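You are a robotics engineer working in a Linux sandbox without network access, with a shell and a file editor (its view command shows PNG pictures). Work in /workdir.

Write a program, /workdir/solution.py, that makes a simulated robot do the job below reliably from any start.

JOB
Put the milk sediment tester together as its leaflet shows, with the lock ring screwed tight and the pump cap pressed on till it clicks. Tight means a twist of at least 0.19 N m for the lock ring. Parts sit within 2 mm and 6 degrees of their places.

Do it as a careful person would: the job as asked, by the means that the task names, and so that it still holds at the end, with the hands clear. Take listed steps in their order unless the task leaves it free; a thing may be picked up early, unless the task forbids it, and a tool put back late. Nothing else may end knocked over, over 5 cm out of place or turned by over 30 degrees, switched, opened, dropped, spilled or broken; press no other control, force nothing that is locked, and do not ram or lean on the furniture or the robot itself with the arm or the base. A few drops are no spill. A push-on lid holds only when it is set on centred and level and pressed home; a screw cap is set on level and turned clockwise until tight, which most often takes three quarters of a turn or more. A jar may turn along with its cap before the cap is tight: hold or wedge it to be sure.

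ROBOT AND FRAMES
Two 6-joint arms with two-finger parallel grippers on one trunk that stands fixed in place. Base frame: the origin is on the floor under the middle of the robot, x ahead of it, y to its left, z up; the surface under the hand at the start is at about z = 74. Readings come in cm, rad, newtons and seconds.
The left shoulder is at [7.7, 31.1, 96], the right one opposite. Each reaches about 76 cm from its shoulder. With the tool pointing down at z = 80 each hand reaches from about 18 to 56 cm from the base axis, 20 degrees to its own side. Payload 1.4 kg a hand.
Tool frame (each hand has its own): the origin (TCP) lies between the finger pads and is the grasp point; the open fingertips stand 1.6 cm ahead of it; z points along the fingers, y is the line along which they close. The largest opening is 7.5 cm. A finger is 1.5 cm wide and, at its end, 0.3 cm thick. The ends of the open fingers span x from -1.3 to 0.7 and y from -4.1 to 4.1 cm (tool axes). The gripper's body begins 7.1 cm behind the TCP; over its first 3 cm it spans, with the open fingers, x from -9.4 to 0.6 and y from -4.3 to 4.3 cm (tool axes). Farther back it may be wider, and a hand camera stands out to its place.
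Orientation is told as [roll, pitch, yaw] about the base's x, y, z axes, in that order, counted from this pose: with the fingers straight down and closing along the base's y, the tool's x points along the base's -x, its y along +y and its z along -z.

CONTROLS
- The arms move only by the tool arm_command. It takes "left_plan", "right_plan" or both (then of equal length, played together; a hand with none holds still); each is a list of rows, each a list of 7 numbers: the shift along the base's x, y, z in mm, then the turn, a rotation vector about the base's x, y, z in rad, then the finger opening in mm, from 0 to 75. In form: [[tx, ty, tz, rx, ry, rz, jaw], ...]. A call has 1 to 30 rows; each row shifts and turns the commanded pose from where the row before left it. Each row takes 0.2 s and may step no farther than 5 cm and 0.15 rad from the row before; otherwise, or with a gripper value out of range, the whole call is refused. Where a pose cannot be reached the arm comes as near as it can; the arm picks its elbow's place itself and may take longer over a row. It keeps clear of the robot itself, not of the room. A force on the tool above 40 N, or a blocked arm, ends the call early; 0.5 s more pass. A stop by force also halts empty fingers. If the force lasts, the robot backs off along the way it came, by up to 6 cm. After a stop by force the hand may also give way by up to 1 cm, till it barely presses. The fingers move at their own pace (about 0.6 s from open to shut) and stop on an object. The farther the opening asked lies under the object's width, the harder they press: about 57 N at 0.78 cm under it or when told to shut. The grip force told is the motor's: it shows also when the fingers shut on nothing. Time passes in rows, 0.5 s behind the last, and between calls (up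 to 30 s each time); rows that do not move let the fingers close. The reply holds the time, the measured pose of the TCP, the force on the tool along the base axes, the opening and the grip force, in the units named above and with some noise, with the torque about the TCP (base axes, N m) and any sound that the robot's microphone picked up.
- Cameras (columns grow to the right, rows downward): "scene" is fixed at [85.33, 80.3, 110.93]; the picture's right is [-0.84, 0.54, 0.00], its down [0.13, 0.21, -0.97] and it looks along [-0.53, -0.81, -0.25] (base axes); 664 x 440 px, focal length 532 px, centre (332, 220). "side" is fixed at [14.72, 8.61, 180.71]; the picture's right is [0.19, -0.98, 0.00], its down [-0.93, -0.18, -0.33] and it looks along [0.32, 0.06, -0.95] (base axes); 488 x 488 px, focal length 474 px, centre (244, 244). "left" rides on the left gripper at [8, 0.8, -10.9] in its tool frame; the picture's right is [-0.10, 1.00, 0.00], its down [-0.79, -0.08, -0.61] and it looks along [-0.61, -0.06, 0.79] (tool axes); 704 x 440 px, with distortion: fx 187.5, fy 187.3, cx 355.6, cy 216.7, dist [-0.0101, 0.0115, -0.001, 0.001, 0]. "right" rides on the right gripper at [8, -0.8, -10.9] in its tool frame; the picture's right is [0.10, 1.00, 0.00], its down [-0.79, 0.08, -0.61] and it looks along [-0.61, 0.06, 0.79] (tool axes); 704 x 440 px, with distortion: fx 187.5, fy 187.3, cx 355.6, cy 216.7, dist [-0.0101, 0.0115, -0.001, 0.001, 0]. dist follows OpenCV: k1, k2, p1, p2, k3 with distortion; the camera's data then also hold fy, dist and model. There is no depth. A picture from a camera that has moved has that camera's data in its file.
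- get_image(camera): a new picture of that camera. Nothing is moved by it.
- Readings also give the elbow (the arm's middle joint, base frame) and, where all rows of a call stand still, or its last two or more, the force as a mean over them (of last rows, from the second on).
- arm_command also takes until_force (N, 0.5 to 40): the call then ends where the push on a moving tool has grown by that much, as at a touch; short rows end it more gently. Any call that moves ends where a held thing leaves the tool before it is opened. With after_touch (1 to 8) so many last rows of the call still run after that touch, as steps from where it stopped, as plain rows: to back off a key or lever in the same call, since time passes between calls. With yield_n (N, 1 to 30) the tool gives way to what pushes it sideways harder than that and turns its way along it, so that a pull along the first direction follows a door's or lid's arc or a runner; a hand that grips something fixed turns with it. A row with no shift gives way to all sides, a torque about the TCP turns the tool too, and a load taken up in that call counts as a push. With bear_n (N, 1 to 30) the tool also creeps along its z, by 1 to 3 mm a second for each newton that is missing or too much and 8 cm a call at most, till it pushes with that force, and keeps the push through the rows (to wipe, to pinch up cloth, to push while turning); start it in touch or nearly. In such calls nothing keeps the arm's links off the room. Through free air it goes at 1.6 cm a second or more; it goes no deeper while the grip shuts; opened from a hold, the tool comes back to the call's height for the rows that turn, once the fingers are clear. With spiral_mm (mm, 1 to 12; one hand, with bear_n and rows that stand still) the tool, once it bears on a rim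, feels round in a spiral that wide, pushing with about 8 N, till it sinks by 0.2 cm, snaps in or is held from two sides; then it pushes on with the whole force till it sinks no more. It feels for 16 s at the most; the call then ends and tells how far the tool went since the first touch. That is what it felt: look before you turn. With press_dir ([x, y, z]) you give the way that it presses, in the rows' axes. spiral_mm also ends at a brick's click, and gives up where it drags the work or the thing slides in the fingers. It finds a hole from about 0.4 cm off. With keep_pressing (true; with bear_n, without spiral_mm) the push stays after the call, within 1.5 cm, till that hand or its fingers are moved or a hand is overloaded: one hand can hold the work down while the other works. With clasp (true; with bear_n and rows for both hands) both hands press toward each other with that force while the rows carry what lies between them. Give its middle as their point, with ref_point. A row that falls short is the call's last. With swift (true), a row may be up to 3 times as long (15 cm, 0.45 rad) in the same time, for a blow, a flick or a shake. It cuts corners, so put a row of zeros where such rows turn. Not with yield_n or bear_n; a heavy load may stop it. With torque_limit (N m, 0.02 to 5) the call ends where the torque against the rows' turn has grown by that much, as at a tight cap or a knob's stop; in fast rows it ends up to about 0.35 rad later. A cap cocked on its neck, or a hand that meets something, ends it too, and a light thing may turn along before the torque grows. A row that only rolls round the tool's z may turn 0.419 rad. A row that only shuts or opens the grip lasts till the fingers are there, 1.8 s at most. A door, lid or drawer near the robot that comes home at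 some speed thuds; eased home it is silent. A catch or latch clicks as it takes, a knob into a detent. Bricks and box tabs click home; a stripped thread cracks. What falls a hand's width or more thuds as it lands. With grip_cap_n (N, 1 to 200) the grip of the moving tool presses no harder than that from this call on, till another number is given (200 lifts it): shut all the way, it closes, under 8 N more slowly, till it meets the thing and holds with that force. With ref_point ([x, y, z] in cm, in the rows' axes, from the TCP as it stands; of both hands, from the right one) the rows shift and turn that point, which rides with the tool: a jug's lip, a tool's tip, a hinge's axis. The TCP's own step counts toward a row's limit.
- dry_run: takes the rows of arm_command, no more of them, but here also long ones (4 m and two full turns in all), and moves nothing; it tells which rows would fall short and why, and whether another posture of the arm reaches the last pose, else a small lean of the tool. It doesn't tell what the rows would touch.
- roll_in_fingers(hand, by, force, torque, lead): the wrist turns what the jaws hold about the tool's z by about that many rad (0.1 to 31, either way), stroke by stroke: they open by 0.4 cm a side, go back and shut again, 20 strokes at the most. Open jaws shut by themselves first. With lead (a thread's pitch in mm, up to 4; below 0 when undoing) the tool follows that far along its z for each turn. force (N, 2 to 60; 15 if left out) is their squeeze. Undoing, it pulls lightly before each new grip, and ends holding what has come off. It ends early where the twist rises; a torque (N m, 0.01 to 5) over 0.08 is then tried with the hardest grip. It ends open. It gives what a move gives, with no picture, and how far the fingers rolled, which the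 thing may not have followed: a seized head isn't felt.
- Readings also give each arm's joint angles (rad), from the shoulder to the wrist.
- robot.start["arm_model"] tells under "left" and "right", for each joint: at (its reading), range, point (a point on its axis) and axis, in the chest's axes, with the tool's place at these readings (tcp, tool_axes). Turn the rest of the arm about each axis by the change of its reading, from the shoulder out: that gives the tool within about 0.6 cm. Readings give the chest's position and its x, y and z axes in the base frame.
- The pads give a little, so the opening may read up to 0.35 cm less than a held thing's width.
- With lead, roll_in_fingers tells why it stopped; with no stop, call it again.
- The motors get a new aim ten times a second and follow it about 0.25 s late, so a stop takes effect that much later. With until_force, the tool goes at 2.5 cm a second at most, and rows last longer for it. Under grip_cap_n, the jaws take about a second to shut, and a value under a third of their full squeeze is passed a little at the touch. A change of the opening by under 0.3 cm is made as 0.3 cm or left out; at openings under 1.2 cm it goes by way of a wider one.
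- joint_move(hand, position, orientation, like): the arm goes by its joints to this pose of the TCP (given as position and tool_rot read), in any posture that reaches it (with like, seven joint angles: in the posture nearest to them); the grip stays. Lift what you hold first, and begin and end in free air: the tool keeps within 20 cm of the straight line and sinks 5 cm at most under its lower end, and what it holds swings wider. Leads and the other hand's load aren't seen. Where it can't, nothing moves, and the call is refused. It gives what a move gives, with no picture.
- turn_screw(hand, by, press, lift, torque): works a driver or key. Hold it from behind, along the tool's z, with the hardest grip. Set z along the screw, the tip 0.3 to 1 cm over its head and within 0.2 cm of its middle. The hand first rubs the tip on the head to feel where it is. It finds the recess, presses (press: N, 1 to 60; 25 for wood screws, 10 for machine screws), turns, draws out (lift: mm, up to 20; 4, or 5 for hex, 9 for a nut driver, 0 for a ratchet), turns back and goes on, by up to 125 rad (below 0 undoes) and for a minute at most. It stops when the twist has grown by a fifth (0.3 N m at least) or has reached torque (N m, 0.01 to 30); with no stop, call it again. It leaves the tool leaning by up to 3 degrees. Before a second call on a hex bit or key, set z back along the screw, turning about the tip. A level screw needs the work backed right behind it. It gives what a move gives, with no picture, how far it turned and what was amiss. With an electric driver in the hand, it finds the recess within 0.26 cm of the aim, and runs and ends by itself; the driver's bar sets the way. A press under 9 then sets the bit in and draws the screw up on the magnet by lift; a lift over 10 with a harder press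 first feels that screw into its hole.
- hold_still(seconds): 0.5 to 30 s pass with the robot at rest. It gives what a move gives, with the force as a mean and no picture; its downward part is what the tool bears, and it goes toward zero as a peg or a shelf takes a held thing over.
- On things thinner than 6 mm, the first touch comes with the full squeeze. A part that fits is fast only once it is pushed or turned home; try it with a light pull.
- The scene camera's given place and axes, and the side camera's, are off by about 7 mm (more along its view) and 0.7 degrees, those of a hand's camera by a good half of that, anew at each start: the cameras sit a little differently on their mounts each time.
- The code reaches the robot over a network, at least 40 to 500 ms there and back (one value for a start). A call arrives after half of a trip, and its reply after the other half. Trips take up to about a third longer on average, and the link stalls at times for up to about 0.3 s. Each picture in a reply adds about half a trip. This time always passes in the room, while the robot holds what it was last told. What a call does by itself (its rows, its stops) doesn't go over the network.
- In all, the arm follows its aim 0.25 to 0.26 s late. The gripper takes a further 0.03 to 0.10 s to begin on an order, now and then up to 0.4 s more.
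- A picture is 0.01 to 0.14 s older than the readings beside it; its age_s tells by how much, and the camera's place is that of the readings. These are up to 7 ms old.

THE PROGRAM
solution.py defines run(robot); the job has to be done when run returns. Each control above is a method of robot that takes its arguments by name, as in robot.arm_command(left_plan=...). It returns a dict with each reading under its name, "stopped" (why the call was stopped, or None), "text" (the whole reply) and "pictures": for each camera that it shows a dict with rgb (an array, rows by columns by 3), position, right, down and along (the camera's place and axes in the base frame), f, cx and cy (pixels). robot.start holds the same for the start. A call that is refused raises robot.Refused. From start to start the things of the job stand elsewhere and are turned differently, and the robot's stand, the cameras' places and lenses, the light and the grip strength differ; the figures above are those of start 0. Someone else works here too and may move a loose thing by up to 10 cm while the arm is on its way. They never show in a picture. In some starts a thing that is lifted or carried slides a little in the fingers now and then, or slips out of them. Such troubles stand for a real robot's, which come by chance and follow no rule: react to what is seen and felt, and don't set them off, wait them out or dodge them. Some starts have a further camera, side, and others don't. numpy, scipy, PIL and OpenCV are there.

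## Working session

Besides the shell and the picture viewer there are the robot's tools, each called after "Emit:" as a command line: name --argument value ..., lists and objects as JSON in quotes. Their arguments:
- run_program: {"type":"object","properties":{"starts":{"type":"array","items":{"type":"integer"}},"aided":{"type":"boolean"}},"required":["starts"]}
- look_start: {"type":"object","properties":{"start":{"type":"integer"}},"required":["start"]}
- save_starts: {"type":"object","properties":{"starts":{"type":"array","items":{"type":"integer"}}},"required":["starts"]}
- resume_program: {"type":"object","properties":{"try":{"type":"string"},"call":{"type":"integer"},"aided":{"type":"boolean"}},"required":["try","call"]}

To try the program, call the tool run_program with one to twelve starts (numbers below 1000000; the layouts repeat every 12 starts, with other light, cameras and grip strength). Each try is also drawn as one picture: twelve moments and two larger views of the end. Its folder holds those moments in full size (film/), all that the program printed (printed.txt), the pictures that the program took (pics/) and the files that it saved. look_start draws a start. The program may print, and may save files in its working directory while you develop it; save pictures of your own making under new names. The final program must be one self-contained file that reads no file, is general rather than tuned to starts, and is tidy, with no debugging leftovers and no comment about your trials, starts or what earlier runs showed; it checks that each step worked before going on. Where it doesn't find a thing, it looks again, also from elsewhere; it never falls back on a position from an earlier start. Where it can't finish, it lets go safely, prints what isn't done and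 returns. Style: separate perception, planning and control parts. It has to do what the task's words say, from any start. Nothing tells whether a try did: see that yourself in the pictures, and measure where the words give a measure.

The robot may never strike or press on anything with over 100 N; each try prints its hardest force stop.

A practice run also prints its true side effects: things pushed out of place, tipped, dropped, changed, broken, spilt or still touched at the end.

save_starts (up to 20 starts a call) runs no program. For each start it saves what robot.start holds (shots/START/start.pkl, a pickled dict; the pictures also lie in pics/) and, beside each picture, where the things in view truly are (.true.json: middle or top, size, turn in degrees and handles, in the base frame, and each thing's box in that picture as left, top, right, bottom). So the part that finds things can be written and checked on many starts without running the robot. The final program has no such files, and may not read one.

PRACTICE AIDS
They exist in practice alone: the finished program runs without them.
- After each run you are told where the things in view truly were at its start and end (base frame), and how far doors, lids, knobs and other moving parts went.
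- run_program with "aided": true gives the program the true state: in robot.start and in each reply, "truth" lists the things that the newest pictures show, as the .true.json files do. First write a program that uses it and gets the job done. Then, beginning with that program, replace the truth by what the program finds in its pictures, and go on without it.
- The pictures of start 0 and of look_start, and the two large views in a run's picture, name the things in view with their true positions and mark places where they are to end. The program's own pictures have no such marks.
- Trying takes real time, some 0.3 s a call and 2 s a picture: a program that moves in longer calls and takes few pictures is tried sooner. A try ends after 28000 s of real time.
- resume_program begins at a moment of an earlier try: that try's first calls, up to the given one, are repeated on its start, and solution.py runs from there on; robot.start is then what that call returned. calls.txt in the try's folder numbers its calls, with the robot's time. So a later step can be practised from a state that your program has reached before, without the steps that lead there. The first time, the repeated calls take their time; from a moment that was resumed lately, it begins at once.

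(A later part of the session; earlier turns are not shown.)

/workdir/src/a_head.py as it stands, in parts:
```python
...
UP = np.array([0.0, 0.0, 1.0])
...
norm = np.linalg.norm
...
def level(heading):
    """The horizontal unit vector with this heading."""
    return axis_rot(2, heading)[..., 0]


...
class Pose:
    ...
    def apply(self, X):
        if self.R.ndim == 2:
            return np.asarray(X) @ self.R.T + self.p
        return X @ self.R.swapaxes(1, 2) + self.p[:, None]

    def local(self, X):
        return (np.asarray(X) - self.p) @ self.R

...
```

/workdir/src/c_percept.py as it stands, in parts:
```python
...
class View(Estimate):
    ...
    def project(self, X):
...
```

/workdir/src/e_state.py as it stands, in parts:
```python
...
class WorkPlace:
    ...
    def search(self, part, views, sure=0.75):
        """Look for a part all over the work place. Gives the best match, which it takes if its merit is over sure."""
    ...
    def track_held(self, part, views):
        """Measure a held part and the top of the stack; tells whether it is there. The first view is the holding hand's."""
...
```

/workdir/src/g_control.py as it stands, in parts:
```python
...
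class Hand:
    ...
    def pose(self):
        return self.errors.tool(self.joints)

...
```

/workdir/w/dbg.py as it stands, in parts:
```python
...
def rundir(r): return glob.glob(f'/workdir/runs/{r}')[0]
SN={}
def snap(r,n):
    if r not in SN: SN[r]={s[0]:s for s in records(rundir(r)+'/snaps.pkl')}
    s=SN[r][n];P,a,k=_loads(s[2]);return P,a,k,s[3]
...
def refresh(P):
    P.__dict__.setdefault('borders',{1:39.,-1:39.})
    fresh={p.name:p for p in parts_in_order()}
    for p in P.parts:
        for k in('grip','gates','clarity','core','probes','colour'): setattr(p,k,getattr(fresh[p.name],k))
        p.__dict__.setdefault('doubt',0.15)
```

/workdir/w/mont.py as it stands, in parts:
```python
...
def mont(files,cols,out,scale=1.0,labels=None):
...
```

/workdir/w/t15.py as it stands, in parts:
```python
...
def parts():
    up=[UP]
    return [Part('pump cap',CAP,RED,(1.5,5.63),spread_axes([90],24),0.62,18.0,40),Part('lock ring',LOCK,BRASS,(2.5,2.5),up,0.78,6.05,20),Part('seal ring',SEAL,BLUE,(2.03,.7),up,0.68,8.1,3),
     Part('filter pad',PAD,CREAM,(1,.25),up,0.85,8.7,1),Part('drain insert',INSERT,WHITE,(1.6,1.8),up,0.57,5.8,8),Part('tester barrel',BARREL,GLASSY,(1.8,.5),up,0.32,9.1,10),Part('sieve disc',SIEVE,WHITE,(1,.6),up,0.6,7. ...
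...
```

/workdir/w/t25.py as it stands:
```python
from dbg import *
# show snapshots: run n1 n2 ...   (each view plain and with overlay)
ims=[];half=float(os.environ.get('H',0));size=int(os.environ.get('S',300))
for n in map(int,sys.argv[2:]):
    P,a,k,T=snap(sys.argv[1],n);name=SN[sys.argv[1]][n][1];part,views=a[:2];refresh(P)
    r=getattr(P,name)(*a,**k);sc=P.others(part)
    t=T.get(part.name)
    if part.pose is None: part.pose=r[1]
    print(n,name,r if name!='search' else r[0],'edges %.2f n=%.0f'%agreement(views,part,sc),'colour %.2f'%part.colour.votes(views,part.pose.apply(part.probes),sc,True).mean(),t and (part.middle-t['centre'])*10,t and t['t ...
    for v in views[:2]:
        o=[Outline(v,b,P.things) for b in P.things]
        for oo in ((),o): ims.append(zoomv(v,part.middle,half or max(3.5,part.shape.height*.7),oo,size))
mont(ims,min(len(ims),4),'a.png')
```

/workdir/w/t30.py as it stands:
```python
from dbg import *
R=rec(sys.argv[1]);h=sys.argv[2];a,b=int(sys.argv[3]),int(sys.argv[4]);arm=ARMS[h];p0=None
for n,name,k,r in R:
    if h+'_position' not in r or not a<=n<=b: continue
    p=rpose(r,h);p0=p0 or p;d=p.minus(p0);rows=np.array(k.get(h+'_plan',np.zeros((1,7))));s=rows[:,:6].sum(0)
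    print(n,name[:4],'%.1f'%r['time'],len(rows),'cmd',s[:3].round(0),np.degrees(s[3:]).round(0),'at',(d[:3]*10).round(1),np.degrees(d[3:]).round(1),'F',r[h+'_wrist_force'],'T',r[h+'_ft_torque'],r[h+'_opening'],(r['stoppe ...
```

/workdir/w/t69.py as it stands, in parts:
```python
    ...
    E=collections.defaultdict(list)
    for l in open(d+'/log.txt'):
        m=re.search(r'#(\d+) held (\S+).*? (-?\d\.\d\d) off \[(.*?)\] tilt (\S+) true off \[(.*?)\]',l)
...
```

```bash
cd /workdir/w; export OMP_NUM_THREADS=1 OPENBLAS_NUM_THREADS=1; python - <<'E'
from dbg import *
r='046_start227'
for n in range(24,54):
    P,a,k,T=snap(r,n)
    print(n,SN[r][n][1],*[(nm[:4],np.round(T[nm]['centre'],1),T[nm].get('tilt')) for nm in('sieve disc','seal ring','drain insert')])
E
python t30.py 046_start227 right 211 282 | cut -c1-170; S=330 H=3.2 python t25.py 046_start227 34 35 38
```

```text
24 track_held ('siev', array([ 51.9, -10.1,  85.3]), 1) ('seal', array([45.6, 16.3, 74.7]), 0) ('drai', array([52. , -9.9, 80.9]), 0)
25 track_held ('siev', array([52.1, -9.9, 83. ]), 1) ('seal', array([45.6, 16.3, 74.7]), 0) ('drai', array([52. , -9.9, 80.9]), 0)
26 track_held ('siev', array([52.2, -9.9, 82.5]), 0) ('seal', array([45.6, 16.3, 74.7]), 0) ('drai', array([52. , -9.9, 80.9]), 0)
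27 inspect ('siev', array([ 52. , -10. ,  82.2]), 0) ('seal', array([45.6, 16.3, 74.7]), 0) ('drai', array([52. , -9.9, 80.9]), 0)
28 track ('siev', array([ 52. , -10. ,  82.2]), 0) ('seal', array([45.6, 16.3, 74.7]), 0) ('drai', array([52. , -9.9, 80.9]), 0)
29 track ('siev', array([ 52. , -10. ,  82.2]), 0) ('seal', array([45.6, 16.3, 74.7]), 0) ('drai', array([52. , -9.9, 80.9]), 0)
30 track ('siev', array([ 52. , -10. ,  82.2]), 0) ('seal', array([45.6, 16.3, 74.7]), 0) ('drai', array([52. , -9.9, 80.9]), 0)
31 track_held ('siev', array([ 52. , -10. ,  82.2]), 0) ('seal', array([45.2, 16.1, 76.6]), 1) ('drai', array([52. , -9.9, 80.9]), 0)
32 track_held ('siev', array([ 52. , -10. ,  82.2]), 0) ('seal', array([51.7, -9.5, 86.2]), 1) ('drai', array([52. , -9.9, 80.9]), 0)
33 track_held ('siev', array([ 52. , -10. ,  82.2]), 0) ('seal', array([52.1, -9.9, 86.3]), 1) ('drai', array([52. , -9.9, 80.9]), 0)
34 track_held ('siev', array([ 52. , -10. ,  82.2]), 0) ('seal', array([52.2, -9.9, 83.8]), 0) ('drai', array([52. , -9.9, 80.9]), 0)
35 track_held ('siev', array([52.1, -9.9, 82.2]), 0) ('seal', array([52.3, -9.7, 83.2]), 11) ('drai', array([52. , -9.9, 80.9]), 0)
36 track_held ('siev', array([ 52. , -10. ,  82.2]), 0) ('seal', array([52.1, -9.8, 83.2]), 12) ('drai', array([ 52. , -10. ,  80.9]), 0)
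37 track_held ('siev', array([63.4, -4.6, 74.6]), 178) ('seal', array([ 52.1, -10. ,  84.2]), 11) ('drai', array([ 52. , -10. ,  80.9]), 0)
38 track_held ('siev', array([63.3, -4.5, 74.5]), 180) ('seal', array([ 52.2, -10.1,  84.5]), 1) ('drai', array([ 52. , -10. ,  80.9]), 0)
39 track_held ('siev', array([63.3, -4.5, 74.5]), 180) ('seal', array([52.1, -9.9, 83.9]), 1) ('drai', array([ 52. , -10. ,  80.9]), 0)
40 track_held ('siev', array([63.3, -4.5, 74.5]), 180) ('seal', array([52.3, -9.8, 82.8]), 1) ('drai', array([52.1, -9.9, 81. ]), 0)
41 track_held ('siev', array([63.3, -4.5, 74.5]), 180) ('seal', array([52.1, -9.9, 82.9]), 1) ('drai', array([ 51.9, -10. ,  81. ]), 0)
42 track_held ('siev', array([63.3, -4.5, 74.5]), 180) ('seal', array([52.1, -9.9, 82.9]), 1) ('drai', array([ 51.9, -10. ,  81. ]), 0)
43 track_held ('siev', array([63.3, -4.5, 74.5]), 180) ('seal', array([52.1, -9.9, 82.9]), 1) ('drai', array([52. , -9.9, 80.9]), 0)
44 inspect ('siev', array([63.3, -4.5, 74.5]), 180) ('seal', array([52.1, -9.9, 82.8]), 0) ('drai', array([52. , -9.9, 80.9]), 0)
45 track ('siev', array([63.3, -4.5, 74.5]), 180) ('seal', array([52.1, -9.9, 82.8]), 0) ('drai', array([52. , -9.9, 80.9]), 0)
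46 track ('siev', array([63.3, -4.5, 74.5]), 180) ('seal', array([52.1, -9.9, 82.8]), 0) ('drai', array([52. , -9.9, 80.9]), 0)
47 track ('siev', array([63.3, -4.5, 74.5]), 180) ('seal', array([52.1, -9.9, 82.8]), 0) ('drai', array([52. , -9.9, 80.9]), 0)
48 track_held ('siev', array([63.3, -4.5, 74.5]), 180) ('seal', array([52.1, -9.9, 82.8]), 0) ('drai', array([52. , -9.9, 80.9]), 0)
49 track_held ('siev', array([63.3, -4.5, 74.5]), 180) ('seal', array([52.1, -9.9, 82.8]), 0) ('drai', array([52. , -9.9, 80.9]), 0)
50 track_held ('siev', array([63.3, -4.5, 74.5]), 180) ('seal', array([52.1, -9.9, 82.8]), 0) ('drai', array([52. , -9.9, 80.9]), 0)
51 track_held ('siev', array([63.3, -4.5, 74.5]), 180) ('seal', array([52.1, -9.9, 82.8]), 0) ('drai', array([52. , -9.9, 80.9]), 0)
52 inspect ('siev', array([63.3, -4.5, 74.5]), 180) ('seal', array([52.1, -9.9, 82.8]), 0) ('drai', array([52. , -9.9, 80.9]), 0)
53 inspect ('siev', array([63.3, -4.5, 74.5]), 180) ('seal', array([52.1, -9.9, 82.8]), 0) ('drai', array([52. , -9.9, 80.9]), 0)
212 arm_ 404.3 3 cmd [-1. -0. -6.] [0. 0. 0.] at [0. 0. 0.] [0. 0. 0.] F [0.9, 0.4, 0.2] T [-0.03, 0.02, -0.02] 4.33 
213 arm_ 405.7 3 cmd [ 0.  0. -6.] [0. 0. 0.] at [-0.2 -0.7 -5.5] [ 0.1 -0.1  0. ] F [0.5, 0.2, 0.4] T [-0.03, 0.0, -0.03] 4.33 
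214 arm_ 407.2 3 cmd [ 0.  1. -6.] [0. 0. 0.] at [  0.1  -0.2 -11.8] [-0.1  0.1 -0. ] F [0.8, 0.3, 0.4] T [-0.02, 0.01, -0.03] 4.33 
215 arm_ 408.6 3 cmd [ 0.  0. -5.] [0. 0. 0.] at [ -1.    0.4 -17.1] [-0.1  0.   0.1] F [-0.1, -0.3, 0.7] T [0.04, 0.01, 0.0] 4.33 
216 arm_ 410.1 3 cmd [ 0.  1. -4.] [0. 0. 0.] at [  0.    0.9 -20.1] [-0.1  0.   0.1] F [-0.3, -1.2, 1.3] T [-0.03, 0.05, 0.02] 4.33 
217 arm_ 411.6 3 cmd [-0.  0. -2.] [0. 0. 0.] at [  0.1   1.5 -22.3] [-0.  -0.1  0.1] F [0.2, -0.8, 0.2] T [-0.01, 0.01, 0.02] 4.33 
220 arm_ 415.0 3 cmd [-1. -0. -2.] [0. 0. 0.] at [ -0.3   1.4 -24.3] [ 0.  -0.1  0.2] F [-0.9, 0.7, 1.1] T [-0.01, 0.03, 0.05] 4.33 
221 arm_ 416.5 3 cmd [-0.  0.  0.] [0. 0. 0.] at [ -0.3   1.4 -24.4] [ 0.  -0.1  0.2] F [-0.5, -0.6, 1.4] T [-0.03, 0.01, 0.06] 4.33 
222 arm_ 417.9 3 cmd [-0.  0.  0.] [0. 0. 0.] at [ -0.7   2.3 -24.9] [ 0.  -0.1  0.2] F [0.6, -0.5, 0.8] T [0.04, 0.03, 0.01] 4.33 
223 arm_ 419.5 3 cmd [-0.  0. -2.] [0. 0. 0.] at [ -0.5   2.2 -26.5] [ 0.1 -0.2  0.2] F [0.4, -0.2, 0.6] T [-0.03, 0.11, 0.01] 4.33 
224 arm_ 420.9 3 cmd [-0.  0. -1.] [0. 0. 0.] at [ -0.5   2.2 -26.6] [ 0.  -0.1  0.1] F [0.4, -0.5, 2.0] T [-0.07, 0.05, 0.0] 4.33 
225 arm_ 422.3 3 cmd [-0.  0. -2.] [0. 0. 0.] at [  0.3   3.1 -26.8] [ 0.2 -0.4  0.2] F [0.3, -0.1, 2.0] T [-0.03, 0.04, 0.0] 4.33 
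226 arm_ 423.8 3 cmd [-1. -0. -2.] [0. 0. 0.] at [  0.7   3.  -27.2] [ 0.3 -0.6  0.1] F [0.4, -0.4, 1.8] T [-0.05, 0.06, 0.02] 4.33 
227 arm_ 425.2 3 cmd [-1. -0. -3.] [0. 0. 0.] at [  1.    3.7 -28.6] [ 0.5 -0.9  0.1] F [1.1, 0.6, 1.9] T [-0.04, 0.08, 0.02] 4.33 
228 arm_ 426.7 3 cmd [-1. -1. -2.] [0. 0. 0.] at [  1.4   3.7 -29.7] [ 0.6 -1.3  0.1] F [1.2, 0.0, 3.3] T [-0.02, 0.09, 0.03] 4.33 
229 arm_ 428.1 3 cmd [-2. -1. -2.] [0. 0. 0.] at [  1.3   3.6 -29.9] [ 0.9 -1.9  0.1] F [1.0, -0.1, 2.6] T [-0.03, 0.03, -0.02] 4.33 
230 arm_ 429.7 3 cmd [-2. -1. -3.] [0. 0. 0.] at [  1.4   3.5 -30.4] [ 1.1 -2.3  0.1] F [1.5, 1.2, 2.8] T [-0.01, 0.07, -0.02] 4.33 
231 arm_ 431.1 3 cmd [-2. -1. -3.] [0. 0. 0.] at [  1.1   3.5 -30.6] [ 1.4 -3.1  0.1] F [1.7, 0.5, 4.1] T [-0.04, 0.01, -0.02] 4.33 
232 arm_ 432.5 3 cmd [-2. -1. -3.] [0. 0. 0.] at [  1.    4.  -31.1] [ 1.6 -3.5  0.2] F [1.2, 0.9, 5.3] T [-0.08, 0.04, -0.04] 4.33 
233 arm_ 434.0 3 cmd [7. 4. 8.] [0. 0. 0.] at [  1.3   4.3 -30.3] [ 1.1 -2.3  0.1] F [-1.8, -1.3, 2.2] T [0.04, -0.07, 0.03] 4.33 
236 arm_ 437.5 3 cmd [0. 0. 8.] [0. 0. 0.] at [ -0.8   3.2 -29.3] [ 0.8 -1.5  0.1] F [-1.5, -0.5, 0.1] T [0.02, -0.11, -0.03] 4.33 
239 arm_ 441.8 8 cmd [-2. -2. 11.] [ 6. -9. -0.] at [ -7.3   0.3 -22.5] [ 5.5 -8.7 -0.1] F [2.0, -0.1, 0.0] T [-0.05, -0.01, -0.05] 4.33 
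240 arm_ 443.3 3 cmd [ 6. -0.  4.] [ 1. -1. -0.] at [ -1.2  -1.1 -18.4] [  6.8 -10.2  -0.2] F [2.2, 0.0, -0.7] T [-0.04, -0.02, -0.02] 4.35 
243 arm_ 447.8 8 cmd [1. 1. 1.] [-4. 10. -0.] at [ -3.1   0.2 -16.2] [ 3.3 -0.  -0.4] F [-2.0, -1.0, -0.8] T [0.04, -0.03, 0.0] 4.35 
244 arm_ 449.2 3 cmd [ 3.  0. -1.] [-1. -0.  0.] at [  0.    0.9 -16.6] [ 2.8  0.4 -0.5] F [-1.3, -0.4, -0.9] T [0.03, -0.02, 0.04] 4.35 
245 arm_ 450.7 3 cmd [ 0. -0. -0.] [-1. -1.  0.] at [  0.9   0.3 -16.5] [ 2.2 -0.1 -0.6] F [-0.8, -0.7, 1.0] T [0.01, 0.02, -0.01] 4.35 
248 arm_ 454.3 3 cmd [-2.  1. -4.] [0. 0. 0.] at [ -0.8   1.6 -19.8] [ 2.1 -0.2 -0.4] F [1.1, 0.2, 1.2] T [0.01, 0.05, 0.02] 4.35 
249 arm_ 455.7 3 cmd [ 0.  0. -3.] [0. 0. 0.] at [ -0.2   2.5 -22.8] [ 2.  -0.2 -0.4] F [-0.2, 0.2, 0.5] T [0.03, 0.04, 0.01] 4.35 
252 arm_ 459.2 3 cmd [-1. -0. -3.] [0. 0. 0.] at [ -1.    1.9 -24.7] [ 2.  -0.2 -0.4] F [0.0, -1.0, 1.5] T [0.0, 0.06, -0.01] 4.35 
253 arm_ 460.7 3 cmd [1. 0. 0.] [0. 0. 0.] at [ -1.3   2.  -25.7] [ 2.  -0.1 -0.4] F [-0.6, -0.8, -0.1] T [0.03, 0.02, -0.02] 4.35 
254 arm_ 462.1 3 cmd [1. 0. 0.] [0. 0. 0.] at [ -1.3   2.  -25.7] [ 2.  -0.1 -0.4] F [-0.2, -1.2, 0.8] T [-0.03, 0.05, 0.02] 4.35 
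255 arm_ 463.6 3 cmd [1. 0. 0.] [0. 0. 0.] at [ -1.6   1.4 -27.3] [ 1.9  0.1 -0.4] F [-1.5, -0.8, 0.6] T [0.03, 0.04, 0.01] 4.35 
256 arm_ 465.1 3 cmd [1. 0. 0.] [0. 0. 0.] at [ -0.1   2.3 -26.2] [ 2.  -0.1 -0.4] F [-0.9, -1.1, 0.7] T [0.03, -0.02, 0.0] 4.35 
257 arm_ 466.5 3 cmd [-0. -0. -2.] [0. 0. 0.] at [ -0.2   1.8 -28.7] [ 1.9  0.1 -0.5] F [-1.7, -0.6, 0.1] T [0.0, 0.03, -0.05] 4.35 
258 arm_ 468.0 3 cmd [ 0.  0. -2.] [0. 0. 0.] at [  0.8   2.2 -30. ] [ 1.9 -0.  -0.5] F [-0.2, -0.1, 0.7] T [0.0, 0.02, -0.01] 4.35 
259 arm_ 469.5 3 cmd [-0. -0. -2.] [0. 0. 0.] at [  1.2   2.5 -30.3] [ 2.  -0.2 -0.4] F [-1.0, -0.2, -0.2] T [0.02, 0.03, -0.01] 4.35 
260 arm_ 470.9 3 cmd [-1. -0. -2.] [0. 0. 0.] at [  2.    3.1 -31.7] [ 2.1 -0.4 -0.5] F [-0.1, 0.3, 2.0] T [0.0, 0.04, -0.01] 4.35 
261 arm_ 472.4 3 cmd [-1. -1. -1.] [0. 0. 0.] at [  1.6   2.9 -33.1] [ 2.1 -0.6 -0.4] F [1.3, 0.4, 2.4] T [-0.04, 0.15, 0.01] 4.35 
264 arm_ 475.9 3 cmd [-3. -1.  0.] [0. 0. 0.] at [  1.1   2.8 -32.6] [ 2.4 -1.2 -0.4] F [2.0, 1.1, 1.1] T [0.02, 0.0, 0.01] 4.35 
265 arm_ 477.4 3 cmd [-1. -1. -0.] [0. 0. 0.] at [  1.    2.5 -32.7] [ 2.5 -1.4 -0.4] F [1.8, 0.7, 1.2] T [0.02, 0.03, 0.01] 4.35 
266 arm_ 478.9 3 cmd [-1. -1. -0.] [-0.  1. -0.] at [ -0.2   2.5 -32.9] [ 2.3 -1.  -0.4] F [0.7, -1.0, 0.7] T [0.07, -0.06, 0.0] 4.35 
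267 arm_ 480.4 3 cmd [-0. -0.  0.] [0. 0. 0.] at [ -0.5   2.2 -32.8] [ 2.2 -0.9 -0.4] F [1.3, 0.7, 0.4] T [0.1, -0.02, -0.01] 4.35 
270 arm_ 483.8 3 cmd [-1. -1.  0.] [0. 0. 0.] at [ -0.5   1.3 -32.6] [ 2.2 -1.  -0.3] F [2.6, 1.1, -0.5] T [0.07, -0.04, 0.03] 4.35 
273 arm_ 487.2 3 cmd [-1. -0.  0.] [0. 0. 0.] at [ -1.6   0.7 -32.7] [ 2.1 -1.  -0.4] F [3.0, 0.9, 1.2] T [0.02, 0.0, 0.03] 4.35 
274 arm_ 488.7 3 cmd [1. 1. 0.] [0. 0. 0.] at [ -1.8   1.2 -32.8] [ 2.1 -1.  -0.4] F [1.7, 0.7, 0.7] T [0.04, -0.06, 0.04] 4.35 
275 arm_ 490.1 3 cmd [1. 1. 0.] [0. 0. 0.] at [ -1.8   1.  -32.7] [ 2.1 -1.  -0.4] F [1.1, -0.4, 0.7] T [0.06, -0.07, -0.01] 4.35 
276 arm_ 491.5 3 cmd [1. 1. 0.] [0. 0. 0.] at [ -2.1   1.  -32.8] [ 2.  -0.8 -0.4] F [0.6, -0.2, -0.4] T [0.02, -0.08, 0.03] 4.35 
277 arm_ 493.0 3 cmd [1. 1. 0.] [0. 0. 0.] at [ -3.1   0.5 -32.4] [ 1.8 -0.4 -0.4] F [-0.5, -0.8, -0.6] T [0.04, -0.02, 0.04] 4.35 
278 arm_ 494.4 3 cmd [ 2.  1. -0.] [0. 0. 0.] at [ -2.8   1.1 -32.9] [ 1.5 -0.  -0.4] F [-0.7, -0.4, 0.0] T [-0.01, -0.04, 0.06] 4.35 
279 arm_ 495.9 3 cmd [2. 1. 0.] [ 1. -1.  0.] at [ -0.9   2.4 -32.5] [ 1.9 -0.6 -0.2] F [0.6, -0.2, 0.9] T [0.0, 0.01, 0.0] 4.35 
282 arm_ 499.7 3 cmd [0. 0. 0.] [0. 0. 0.] at [ -1.    2.4 -32.6] [ 1.9 -0.6 -0.4] F [0.2, -0.1, 0.8] T [-0.03, -0.03, -0.02] 5.73 
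34 track_held True edges 0.80 n=145 colour 0.72 [-0.82 -0.27 -0.04] 0
35 track_held True edges 0.64 n=133 colour 0.69 [-0.74 -0.07 -0.22] 11
38 track_held True edges 0.76 n=149 colour 0.72 [-0.2   0.48 -0.59] 1
```

View /workdir/w/a.png

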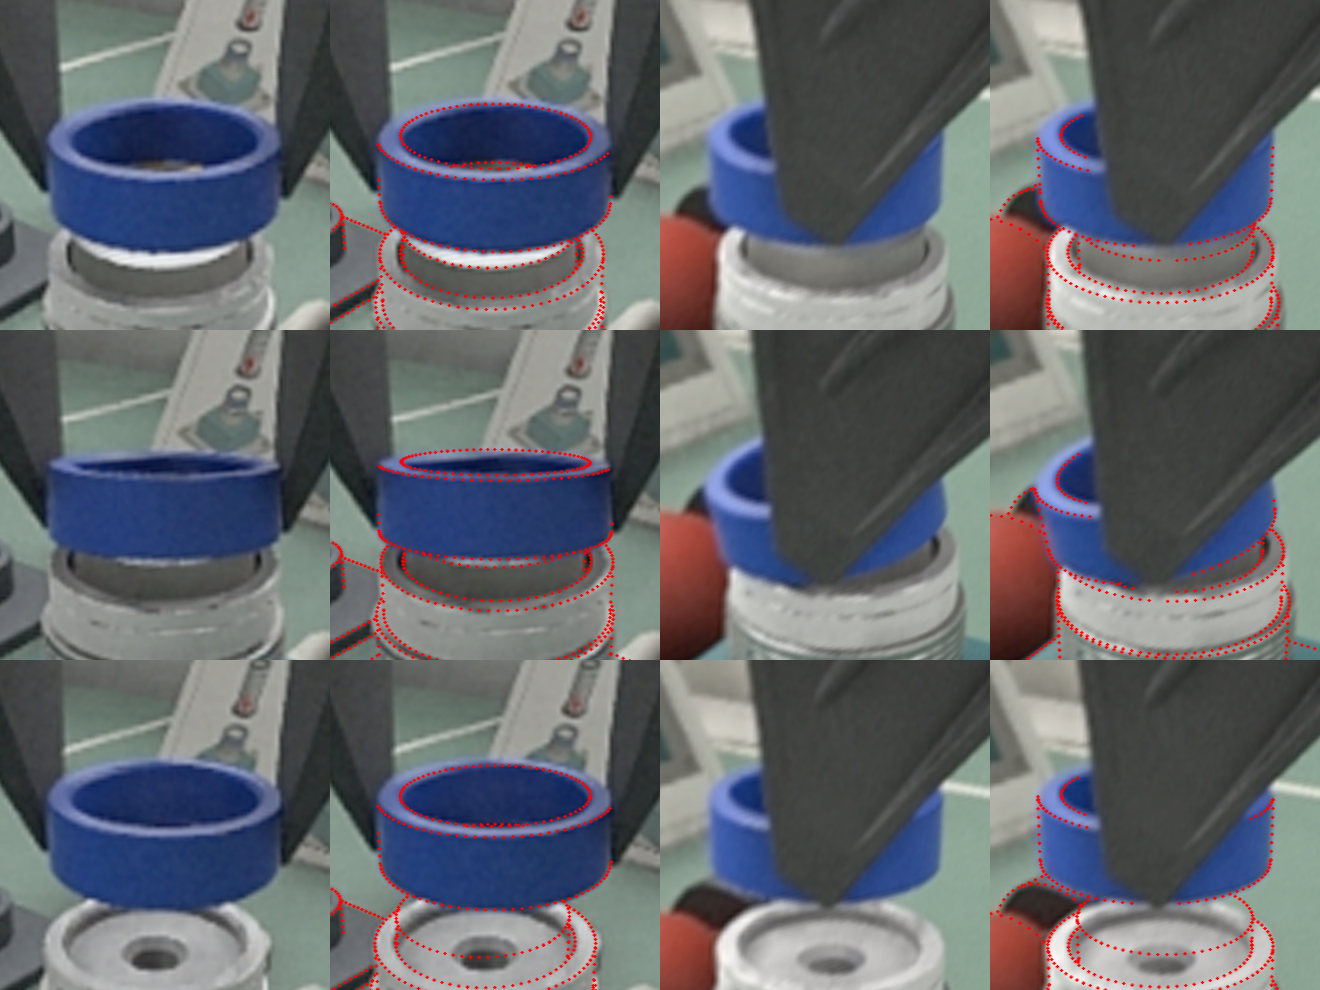

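```bash
cd /workdir; cat > solution.py <<'E'
import cv2,numpy as np
def run(robot):
    n=[0]
    def shot(tag):
        for c in('right','left'):
            r=robot.get_image(camera=c);cv2.imwrite('s%d_%s.png'%(n[0],c),r['pictures'][c]['rgb'][:,:,::-1])
        n[0]+=1
        print(tag,r['right_position'],r['right_opening'],r['right_finger_force'],[(t['name'][:4],t['centre'],t.get('tilt')) for t in r['truth'] if t['name'][:4] in('siev','seal','filt')])
    shot('start')
    robot.arm_command(right_plan=[[0,0,0,0,0,0,36.7]]*3);robot.hold_still(seconds=.5);shot('open')
    robot.arm_command(right_plan=[[0,0,10,0,0,0,36.7]]+[[0,0,0,0,0,0,36.7]]*2);shot('up10')
    for k in range(3):
        robot.arm_command(right_plan=[[-1,-.5,5,0,0,0,36.7]]+[[0,0,0,0,0,0,36.7]]*2);shot('up')
E
sed -n 258,268p runs/046_start235/calls.txt | cut -c1-150
```

```text
258 434.5 s get_image
259 437.3 s arm_command
260 438.6 s arm_command
261 438.8 s get_image
262 439.1 s get_image
263 441.5 s arm_command
264 442.7 s hold_still
265 444.0 s arm_command
266 446.1 s arm_command
267 447.4 s hold_still
268 447.6 s get_image
```

Emit:
resume_program --try "046_start235" --call 262 --aided true

```text
start 235: the program crashed; ended at 440 s after 2 calls; force stops 0; side effects: sed pad is still touched; sed seal is still touched; picture: runs/047_start235/film.png
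truly, at the start (base frame, cm): drain insert middle [54.2, 19.1, 75.1], turned -3.0 degrees; sieve disc middle [50.7, 4.2, 76.7], turned -88.0 degrees; seal ring middle [40.9, -7.3, 74.7], turned -163.0 degrees; filter pad middle [43.0, 4.0, 76.4], turned -90.0 degrees; tester barrel middle [36.4, -18.1, 79.0], turned 41.0 degrees; lock ring middle [62.0, -4.0, 76.2], turned 150.0 degrees; pump cap middle [52.3, -30.8, 76.4], turned 1.0 degrees; test sample middle [39.0, 41.0, 78.0], turned -90.0 degrees; test sample middle [39.0, 48.5, 78.0], turned -90.0 degrees; test sample middle [39.0, 33.5, 78.0], turned -90.0 degrees; test sample middle [46.5, 41.0, 78.0], turned -90.0 degrees; test sample middle [46.5, 48.5, 78.0], turned -90.0 degrees; test sample middle [46.5, 33.5, 78.0], turned -90.0 degrees; test sample middle [54.0, 48.5, 78.0], turned -90.0 degrees; test sample middle [54.0, 33.5, 78.0], turned -90.0 degrees; rubber stopper middle [37.8, -66.5, 75.9], turned -90.0 degrees
truly, at the end (base frame, cm): drain insert middle [51.9, -10.0, 81.0], turned -42.0 degrees; sieve disc middle [51.9, -10.0, 82.2], turned -88.0 degrees; seal ring middle [51.9, -9.9, 82.8], turned -160.0 degrees; filter pad middle [52.0, -9.9, 83.9], turned -94.0 degrees; tester barrel middle [36.4, -18.1, 79.0], turned 41.0 degrees; lock ring middle [62.0, -4.0, 76.2], turned 150.0 degrees; pump cap middle [52.3, -30.8, 76.4], turned 1.0 degrees; leaflet middle [80.3, -15.2, 87.3], turned -82.0 degrees; test sample middle [54.0, 33.5, 78.0], turned -90.0 degrees; test sample middle [46.5, 33.5, 78.0], turned -90.0 degrees; test sample middle [39.0, 33.5, 78.0], turned -90.0 degrees; test sample middle [46.5, 41.0, 78.0], turned -90.0 degrees; test sample middle [61.5, 41.0,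 78.0], turned -90.0 degrees; test sample middle [39.0, 41.0, 78.0], turned -90.0 degrees; clamp knob middle [46.0, -52.5, 75.1], turned -90.0 degrees
Traceback (most recent call last):
  File "solution.py", line 9, in run
    shot('start')
    ~~~~^^^^^^^^^
  File "solution.py", line 8, in shot
    print(tag,r['right_position'],r['right_opening'],r['right_finger_force'],[(t['name'][:4],t['centre'],t.get('tilt')) for t in r['truth'] if t['name'][:4] in('siev','seal','filt')])
              ~^^^^^^^^^^^^^^^^^^
KeyError: 'right_position'
```

```bash
cd /workdir; sed -i "s/print(tag,r\['right_position'\],r\['right_opening'\],r\['right_finger_force'\],/print(tag,/" solution.py
```

```text
(no output)
```

Emit:
resume_program --try "046_start235" --call 262 --aided true

```text
start 235: the program ran to its end; ended at 451 s after 18 calls; force stops 0; side effects: none; picture: runs/048_start235/film.png
truly, at the start (base frame, cm): drain insert middle [54.2, 19.1, 75.1], turned -3.0 degrees; sieve disc middle [50.7, 4.2, 76.7], turned -88.0 degrees; seal ring middle [40.9, -7.3, 74.7], turned -163.0 degrees; filter pad middle [43.0, 4.0, 76.4], turned -90.0 degrees; tester barrel middle [36.4, -18.1, 79.0], turned 41.0 degrees; lock ring middle [62.0, -4.0, 76.2], turned 150.0 degrees; pump cap middle [52.3, -30.8, 76.4], turned 1.0 degrees; test sample middle [39.0, 41.0, 78.0], turned -90.0 degrees; test sample middle [39.0, 48.5, 78.0], turned -90.0 degrees; test sample middle [39.0, 33.5, 78.0], turned -90.0 degrees; test sample middle [46.5, 41.0, 78.0], turned -90.0 degrees; test sample middle [46.5, 48.5, 78.0], turned -90.0 degrees; test sample middle [46.5, 33.5, 78.0], turned -90.0 degrees; test sample middle [54.0, 48.5, 78.0], turned -90.0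 degrees; test sample middle [54.0, 33.5, 78.0], turned -90.0 degrees; rubber stopper middle [37.8, -66.5, 75.9], turned -90.0 degrees
truly, at the end (base frame, cm): drain insert middle [52.0, -10.0, 80.9], turned -48.0 degrees; seal ring middle [52.0, -10.0, 82.8], turned -167.0 degrees; filter pad middle [52.1, -10.1, 82.9], turned -112.0 degrees; tester barrel middle [36.4, -18.1, 79.0], turned 41.0 degrees; lock ring middle [62.0, -4.0, 76.2], turned 150.0 degrees; pump cap middle [52.3, -30.8, 76.4], turned 1.0 degrees; leaflet middle [80.3, -15.2, 87.3], turned -82.0 degrees; test sample middle [54.0, 33.5, 78.0], turned -90.0 degrees; test sample middle [46.5, 33.5, 78.0], turned -90.0 degrees; test sample middle [39.0, 33.5, 78.0], turned -90.0 degrees; test sample middle [46.5, 41.0, 78.0], turned -90.0 degrees; test sample middle [61.5, 41.0, 78.0], turned -90.0 degrees; test sample middle [39.0, 41.0, 78.0], turned -90.0 degrees; clamp knob middle [46.0, -52.5, 75.1], turned -90.0 degrees
start [('siev', [51.9, -10.0, 82.2], 0), ('seal', [51.9, -9.9, 82.8], 0), ('filt', [52.0, -9.9, 83.9], 2)]
open [('seal', [52.0, -10.0, 82.8], 0), ('filt', [52.1, -10.1, 82.9], 0)]
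up10 [('seal', [52.0, -10.0, 82.8], 0), ('filt', [52.1, -10.1, 82.9], 0)]
up [('seal', [52.0, -10.0, 82.8], 0), ('filt', [52.1, -10.1, 82.9], 0)]
up [('seal', [52.0, -10.0, 82.8], 0), ('filt', [52.1, -10.1, 82.9], 0)]
up [('seal', [52.0, -10.0, 82.8], 0), ('filt', [52.1, -10.1, 82.9], 0)]
```

```bash
cd /workdir; sed -i "/shot('open')/d" solution.py; cat solution.py | tail -5
```

```text
        print(tag,[(t['name'][:4],t['centre'],t.get('tilt')) for t in r['truth'] if t['name'][:4] in('siev','seal','filt')])
    shot('start')
    robot.arm_command(right_plan=[[0,0,10,0,0,0,36.7]]+[[0,0,0,0,0,0,36.7]]*2);shot('up10')
    for k in range(3):
        robot.arm_command(right_plan=[[-1,-.5,5,0,0,0,36.7]]+[[0,0,0,0,0,0,36.7]]*2);shot('up')
```

Emit:
resume_program --try "046_start235" --call 264 --aided true

```text
start 235: the program ran to its end; ended at 451 s after 14 calls; force stops 0; side effects: none; picture: runs/049_start235/film.png
truly, at the start (base frame, cm): drain insert middle [54.2, 19.1, 75.1], turned -3.0 degrees; sieve disc middle [50.7, 4.2, 76.7], turned -88.0 degrees; seal ring middle [40.9, -7.3, 74.7], turned -163.0 degrees; filter pad middle [43.0, 4.0, 76.4], turned -90.0 degrees; tester barrel middle [36.4, -18.1, 79.0], turned 41.0 degrees; lock ring middle [62.0, -4.0, 76.2], turned 150.0 degrees; pump cap middle [52.3, -30.8, 76.4], turned 1.0 degrees; test sample middle [39.0, 41.0, 78.0], turned -90.0 degrees; test sample middle [39.0, 48.5, 78.0], turned -90.0 degrees; test sample middle [39.0, 33.5, 78.0], turned -90.0 degrees; test sample middle [46.5, 41.0, 78.0], turned -90.0 degrees; test sample middle [46.5, 48.5, 78.0], turned -90.0 degrees; test sample middle [46.5, 33.5, 78.0], turned -90.0 degrees; test sample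 middle [54.0, 48.5, 78.0], turned -90.0 degrees; test sample middle [54.0, 33.5, 78.0], turned -90.0 degrees; rubber stopper middle [37.8, -66.5, 75.9], turned -90.0 degrees
truly, at the end (base frame, cm): drain insert middle [52.0, -10.0, 80.9], turned -53.0 degrees; sieve disc middle [52.5, -58.2, 75.7], turned 116.0 degrees; seal ring middle [83.8, -50.3, 76.5], turned -31.0 degrees; filter pad middle [42.2, -19.2, 74.2], turned 121.0 degrees; tester barrel middle [36.4, -18.1, 79.0], turned 41.0 degrees; lock ring middle [62.0, -4.0, 76.2], turned 150.0 degrees; pump cap middle [52.3, -30.8, 76.4], turned 1.0 degrees; leaflet middle [80.3, -15.2, 87.3], turned -82.0 degrees; test sample middle [54.0, 33.5, 78.0], turned -90.0 degrees; test sample middle [46.5, 33.5, 78.0], turned -90.0 degrees; test sample middle [39.0, 33.5, 78.0], turned -90.0 degrees; test sample middle [46.5, 41.0, 78.0], turned -90.0 degrees; test sample middle [61.5, 41.0, 78.0], turned -90.0 degrees; test sample middle [39.0, 41.0, 78.0], turned -90.0 degrees
start [('siev', [52.5, -58.2, 75.7], 90), ('seal', [83.8, -50.3, 76.5], 90), ('filt', [42.2, -19.2, 74.2], 180)]
up10 [('siev', [52.5, -58.2, 75.7], 90), ('seal', [83.8, -50.3, 76.5], 90), ('filt', [42.2, -19.2, 74.2], 180)]
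up [('siev', [52.5, -58.2, 75.7], 90), ('seal', [83.8, -50.3, 76.5], 90), ('filt', [42.2, -19.2, 74.2], 180)]
up [('siev', [52.5, -58.2, 75.7], 90), ('seal', [83.8, -50.3, 76.5], 90), ('filt', [42.2, -19.2, 74.2], 180)]
up [('siev', [52.5, -58.2, 75.7], 90), ('seal', [83.8, -50.3, 76.5], 90), ('filt', [42.2, -19.2, 74.2], 180)]
```

```bash
cd /workdir/w; export OMP_NUM_THREADS=1 OPENBLAS_NUM_THREADS=1; cat > t70.py <<'E'
from dbg import *
import re
ims=[]
for r in sys.argv[1:]:
    L=open(rundir(r)+'/log.txt').read().splitlines()
    ns=[int(re.search(r'#(\d+)',l).group(1)) for l in L if ' held filter' in l]
    snap(r,1)
    ns=[n-1 for n in ns if SN[r][n][1]=='inspect' and SN[r][n-1][1]=='track_held'][:1]
    for n in ns:
        P,a,k,T=snap(r,n);part,views=a[:2];refresh(P);P.track_held(part,views)
        tool=views[0].tool;v=views[1];h=1.66
        side=np.sign(tool.local(v.pose.p)[1])
        pts=np.array([(0.6,0.3,0.5),(0.6,.18,1.6),(-0.6,.18,1.6),(-1.23,0.2,0.8)])+(0,h,0);pts[:,1]*=side
        X=tool.apply(pts);uv=v.project(X);c=v.project(tool.apply(np.array([[0.3,side*h,1.6]])))[0]
        half=v.f*2.6/norm(v.pose.p-tool.p) if hasattr(v,'f') else 187*2.6/norm(v.pose.p-tool.p);half=float(np.mean(half));s=150/half
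        M=np.array([[s,0,150-s*c[0]],[0,s,150-s*c[1]]]);im=cv2.warpAffine(v.rgb[:,:,::-1].copy(),M,(300,300),flags=cv2.INTER_CUBIC)
        for p in uv: cv2.circle(im,tuple(np.round(M@np.r_[p,1]).astype(int)),2,(0,255,255),-1)
        seal=P.parts[2];ring=v.project(seal.pose.apply(1.8*level(np.arange(40)*np.pi/20)+1.4*UP))
        for p in ring: cv2.circle(im,tuple(np.round(M@np.r_[p,1]).astype(int)),1,(0,0,255),-1)
        tipz=X[:,2].min()-seal.pose.p[2]-1.4
        cv2.putText(im,'%s tip %.1f pad %.1f'%(r[-3:],tipz*10,(part.pose.p[2]-seal.pose.p[2]-1.4)*10),(3,15),0,.5,(255,255,255),1);ims.append(im)
        print(r,n,'tip over rim %.2f'%tipz,'pad %.2f'%(part.pose.p[2]-seal.pose.p[2]-1.4),'room %.2f'%part.room_under_fingers)
    SN.pop(r)
mont(ims,4,'a.png')
E
python t70.py 046_start{225,226,227,228,229,230,231,232,233,235,236,237} 045_start{206,216,217,219}
```

```text
046_start225 73 tip over rim 0.27 pad 0.08 room -0.03
046_start226 84 tip over rim 0.22 pad 0.08 room -0.08
046_start227 51 tip over rim 0.18 pad -0.18 room 0.21
046_start228 41 tip over rim 0.09 pad -0.12 room 0.00
046_start229 53 tip over rim 0.09 pad -0.13 room 0.08
046_start230 47 tip over rim 0.11 pad 0.09 room -0.13
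046_start231 42 tip over rim 0.10 pad -0.18 room 0.06
046_start232 57 tip over rim 0.25 pad 0.13 room -0.07
046_start233 53 tip over rim 0.30 pad 0.35 room -0.25
046_start235 45 tip over rim 0.07 pad 0.19 room -0.25
046_start236 55 tip over rim 0.29 pad 0.41 room -0.32Traceback (most recent call last):
  File "/workdir/w/t70.py", line 11, in <module>
    tool=views[0].tool;v=views[1];h=1.66
                         ~~~~~^^^
IndexError: list index out of range
```

View /workdir/w/a.png

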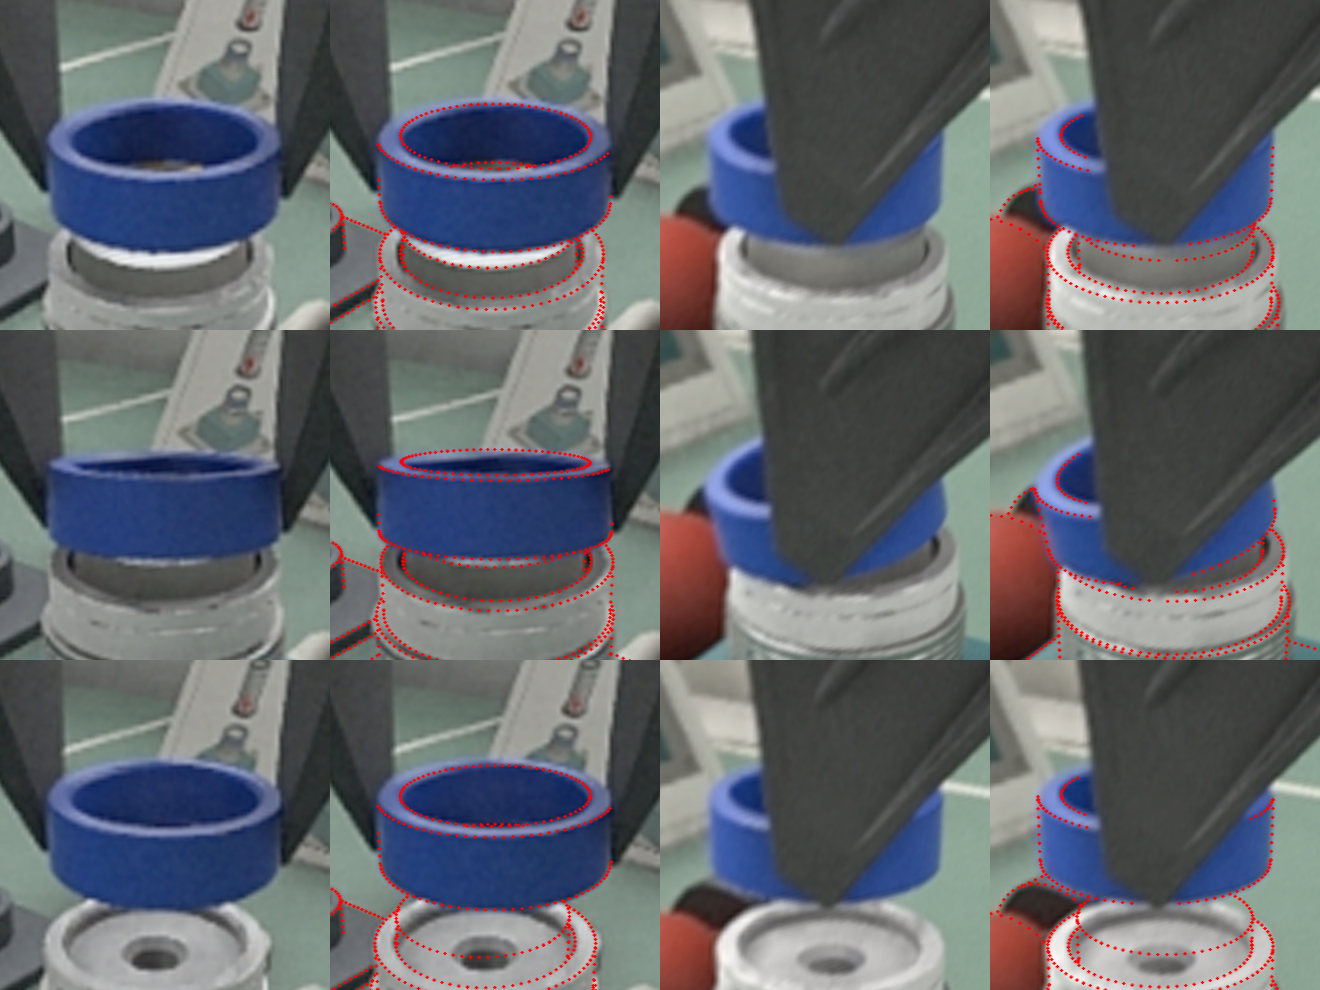

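```bash
cd /workdir/w; export OMP_NUM_THREADS=1 OPENBLAS_NUM_THREADS=1; python t70.py 046_start{225,226,227,228,229,230,231,232,233,235,236} 045_start206 >/dev/null
```

```text
(no output)
```

View /workdir/w/a.png

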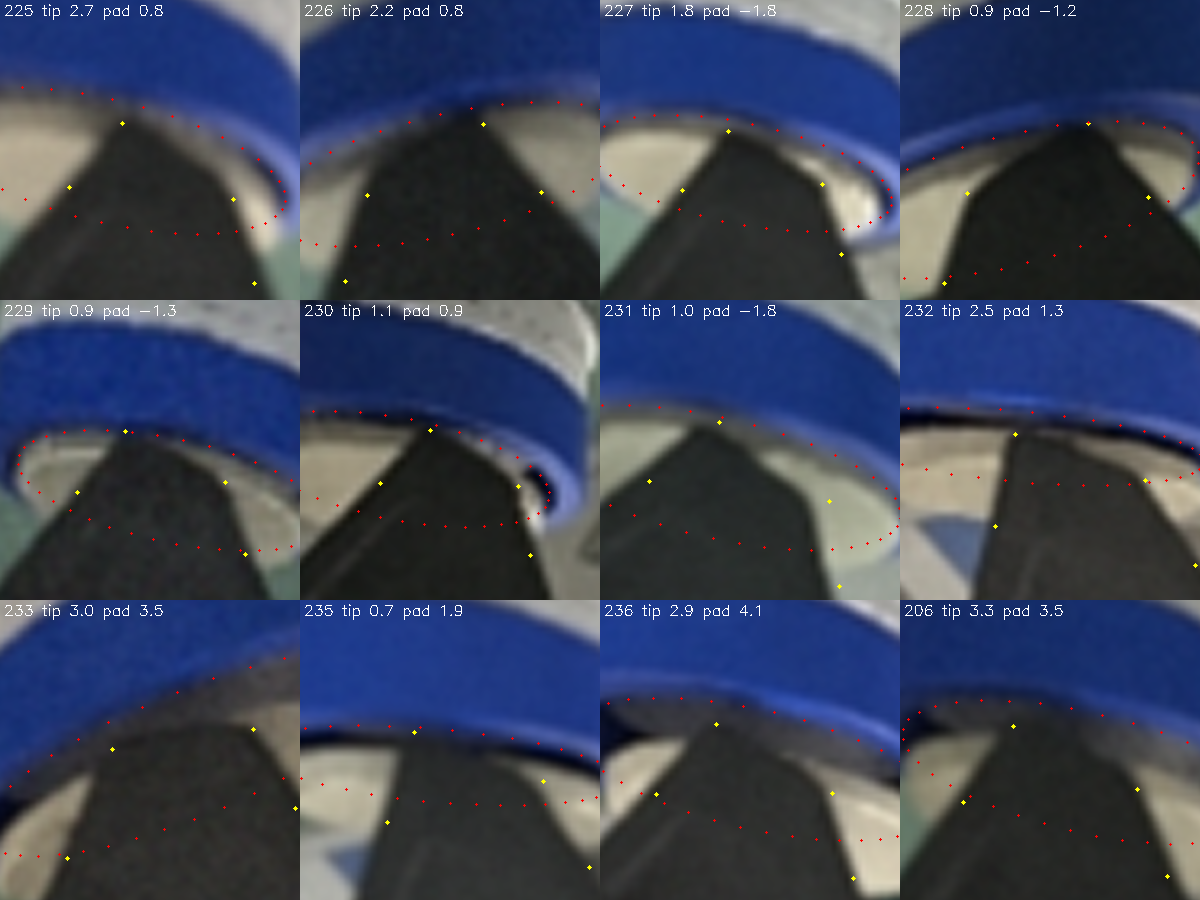

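```bash
cd /workdir; for r in runs/04[56]_*; do echo "$r: $(grep -E 'held filter|filter pad:|shut .* 0.0' $r/log.txt | tail -4 | head -8 | sed -E 's/ in hand.*//; s/\[[0-9]+ [0-9]+s\] //; s/held filter//; s/ +/ /g' | tail -2 | tr '\n' '|')  tamp $(grep -cE 'shut .* 0\.0[0-9]* ring' $r/log.txt)"; done | cut -c1-220
```

```text
runs/045_start206: #44 0.71 off [ 0.2 -0.6 11.4] tilt 0.9/1 true off [ 0. 0. 11.]|#45 1.06 off [ 0.4 -0.7 0.3] tilt 1.1/0 true off [0. 0. 0.]|  tamp 0
runs/045_start216: #41 0.85 off [-1. -0.1 6.2] tilt 0.9/1 true off [0.2 1.6 7. ]|#42 1.07 off [-0.7 0.1 -0.3] tilt 0.4/0 true off [0.2 1.6 0. ]|  tamp 0
runs/045_start217: #52 0.72 off [ 0.3 -1.5 9.1] tilt 0.6/1 true off [ 0. -1. 9.]|#53 1.00 off [ 0.1 -1.2 0.3] tilt 0.9/0 true off [0. 0. 0.]|  tamp 0
runs/045_start219: #50 0.89 off [-0.1 -0.9 8.4] tilt 0.6/1 true off [0. 0. 8.]|#51 1.11 off [-0.3 -0.7 -0.2] tilt 0.8/0 true off [0. 0. 0.]|  tamp 0
runs/045_start220: shut left 0.0 ring 0.05|#48 1.06 off [ 1.3 0.3 -0.3] tilt 0.1/0 true off [2. 0. 0.]|  tamp 1
runs/045_start221: #57 0.77 off [ 1.3 -0.8 8.2] tilt 0.8/2 true off [0. 0. 8.]|#58 1.00 off [ 1.2 -0.8 0.1] tilt 0.4/0 true off [0. 0. 0.]|  tamp 0
runs/045_start223: #46 0.61 off [ 0.5 -0.3 9.3] tilt 2.2/1 true off [ 0. 0. 10.]|#47 0.96 off [-0.9 -0.5 0.4] tilt 0.8/0 true off [0. 0. 0.]|  tamp 0
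runs/045_start224: #65 0.82 off [ 0.9 -0.7 10. ] tilt 0.9/1 true off [ 0. 0. 10.]|#66 1.07 off [ 0.9 -1.1 -0.1] tilt 0.6/0 true off [0. 0. 0.]|  tamp 0
runs/046_start225: #73 0.76 off [0.9 0.1 8.7] tilt 0.7/1 true off [0. 1. 9.]|#74 1.03 off [0.9 0.7 0.1] tilt 0.5/0 true off [0. 1. 0.]|  tamp 0
runs/046_start226: #84 0.85 off [-0.8 -0.7 8.8] tilt 1.1/2 true off [-1. 0. 8.]|#85 1.08 off [-0.6 -0.9 0.1] tilt 0.4/0 true off [-1. 0. 0.]|  tamp 0
runs/046_start227: #290 0.35 off [ 1.5 -1.4 7.3] tilt 5.1/0 true off [ -1. 2. -10.]|filter pad: it was not found|  tamp 1
runs/046_start228: #41 0.59 off [-0.1 -1.4 6.7] tilt 3.4/1 true off [1.6 0.4 7. ]|#42 1.03 off [ 0.7 -1.2 -0.3] tilt 0.3/0 true off [2.6 0.4 0. ]|  tamp 0
runs/046_start229: #53 0.45 off [-0.8 -1.1 6.7] tilt 2.5/2 true off [-2. -1. 8.]|#54 0.98 off [-0.4 -1.5 -0.1] tilt 0.3/0 true off [-2. -1. 0.]|  tamp 0
runs/046_start230: #47 0.83 off [ 0.1 -0.1 8.9] tilt 1.0/2 true off [1. 0. 9.]|#48 1.01 off [ 0.4 -0.1 -0.2] tilt 0.2/0 true off [1. 0. 0.]|  tamp 0
runs/046_start231: #42 0.74 off [ 0.5 -0.6 6.2] tilt 3.0/2 true off [0. 0. 7.]|#43 1.08 off [ 0.4 -0.2 0. ] tilt 0.8/0 true off [0. 1. 0.]|  tamp 0
runs/046_start232: #57 0.78 off [ 0. -1. 9.3] tilt 1.2/0 true off [ 0. -1. 9.]|#58 0.97 off [-0.6 -0.7 0.2] tilt 0.6/0 true off [-1. 0. 0.]|  tamp 0
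runs/046_start233: #53 0.74 off [ 0.5 -0.3 11.4] tilt 0.7/1 true off [ 0. 0. 11.]|#54 1.00 off [ 0.6 -0.2 -0.3] tilt 0.6/0 true off [0. 0. 0.]|  tamp 0
runs/046_start235: #52 0.69 off [-98.4 -93.3 -62.8] tilt 0.9/180 est-true [ 0.6 -1.5 -1.2] tilt 1/180|filter pad: the seal ring is no longer in its place|  tamp 1
runs/046_start236: #55 0.78 off [ 1.1 -0.5 12.1] tilt 0.5/1 true off [ 0. 0. 12.]|#56 1.05 off [ 0.4 -1.2 0.1] tilt 0.5/0 true off [-1. -1. 0.]|  tamp 0
runs/046_start237: #63 0.73 off [0.4 0.7 7.9] tilt 1.1/1 true off [1. 2. 7.]|#64 1.09 off [0.8 0.2 0.2] tilt 0.2/0 true off [1. 1. 0.]|  tamp 0
```

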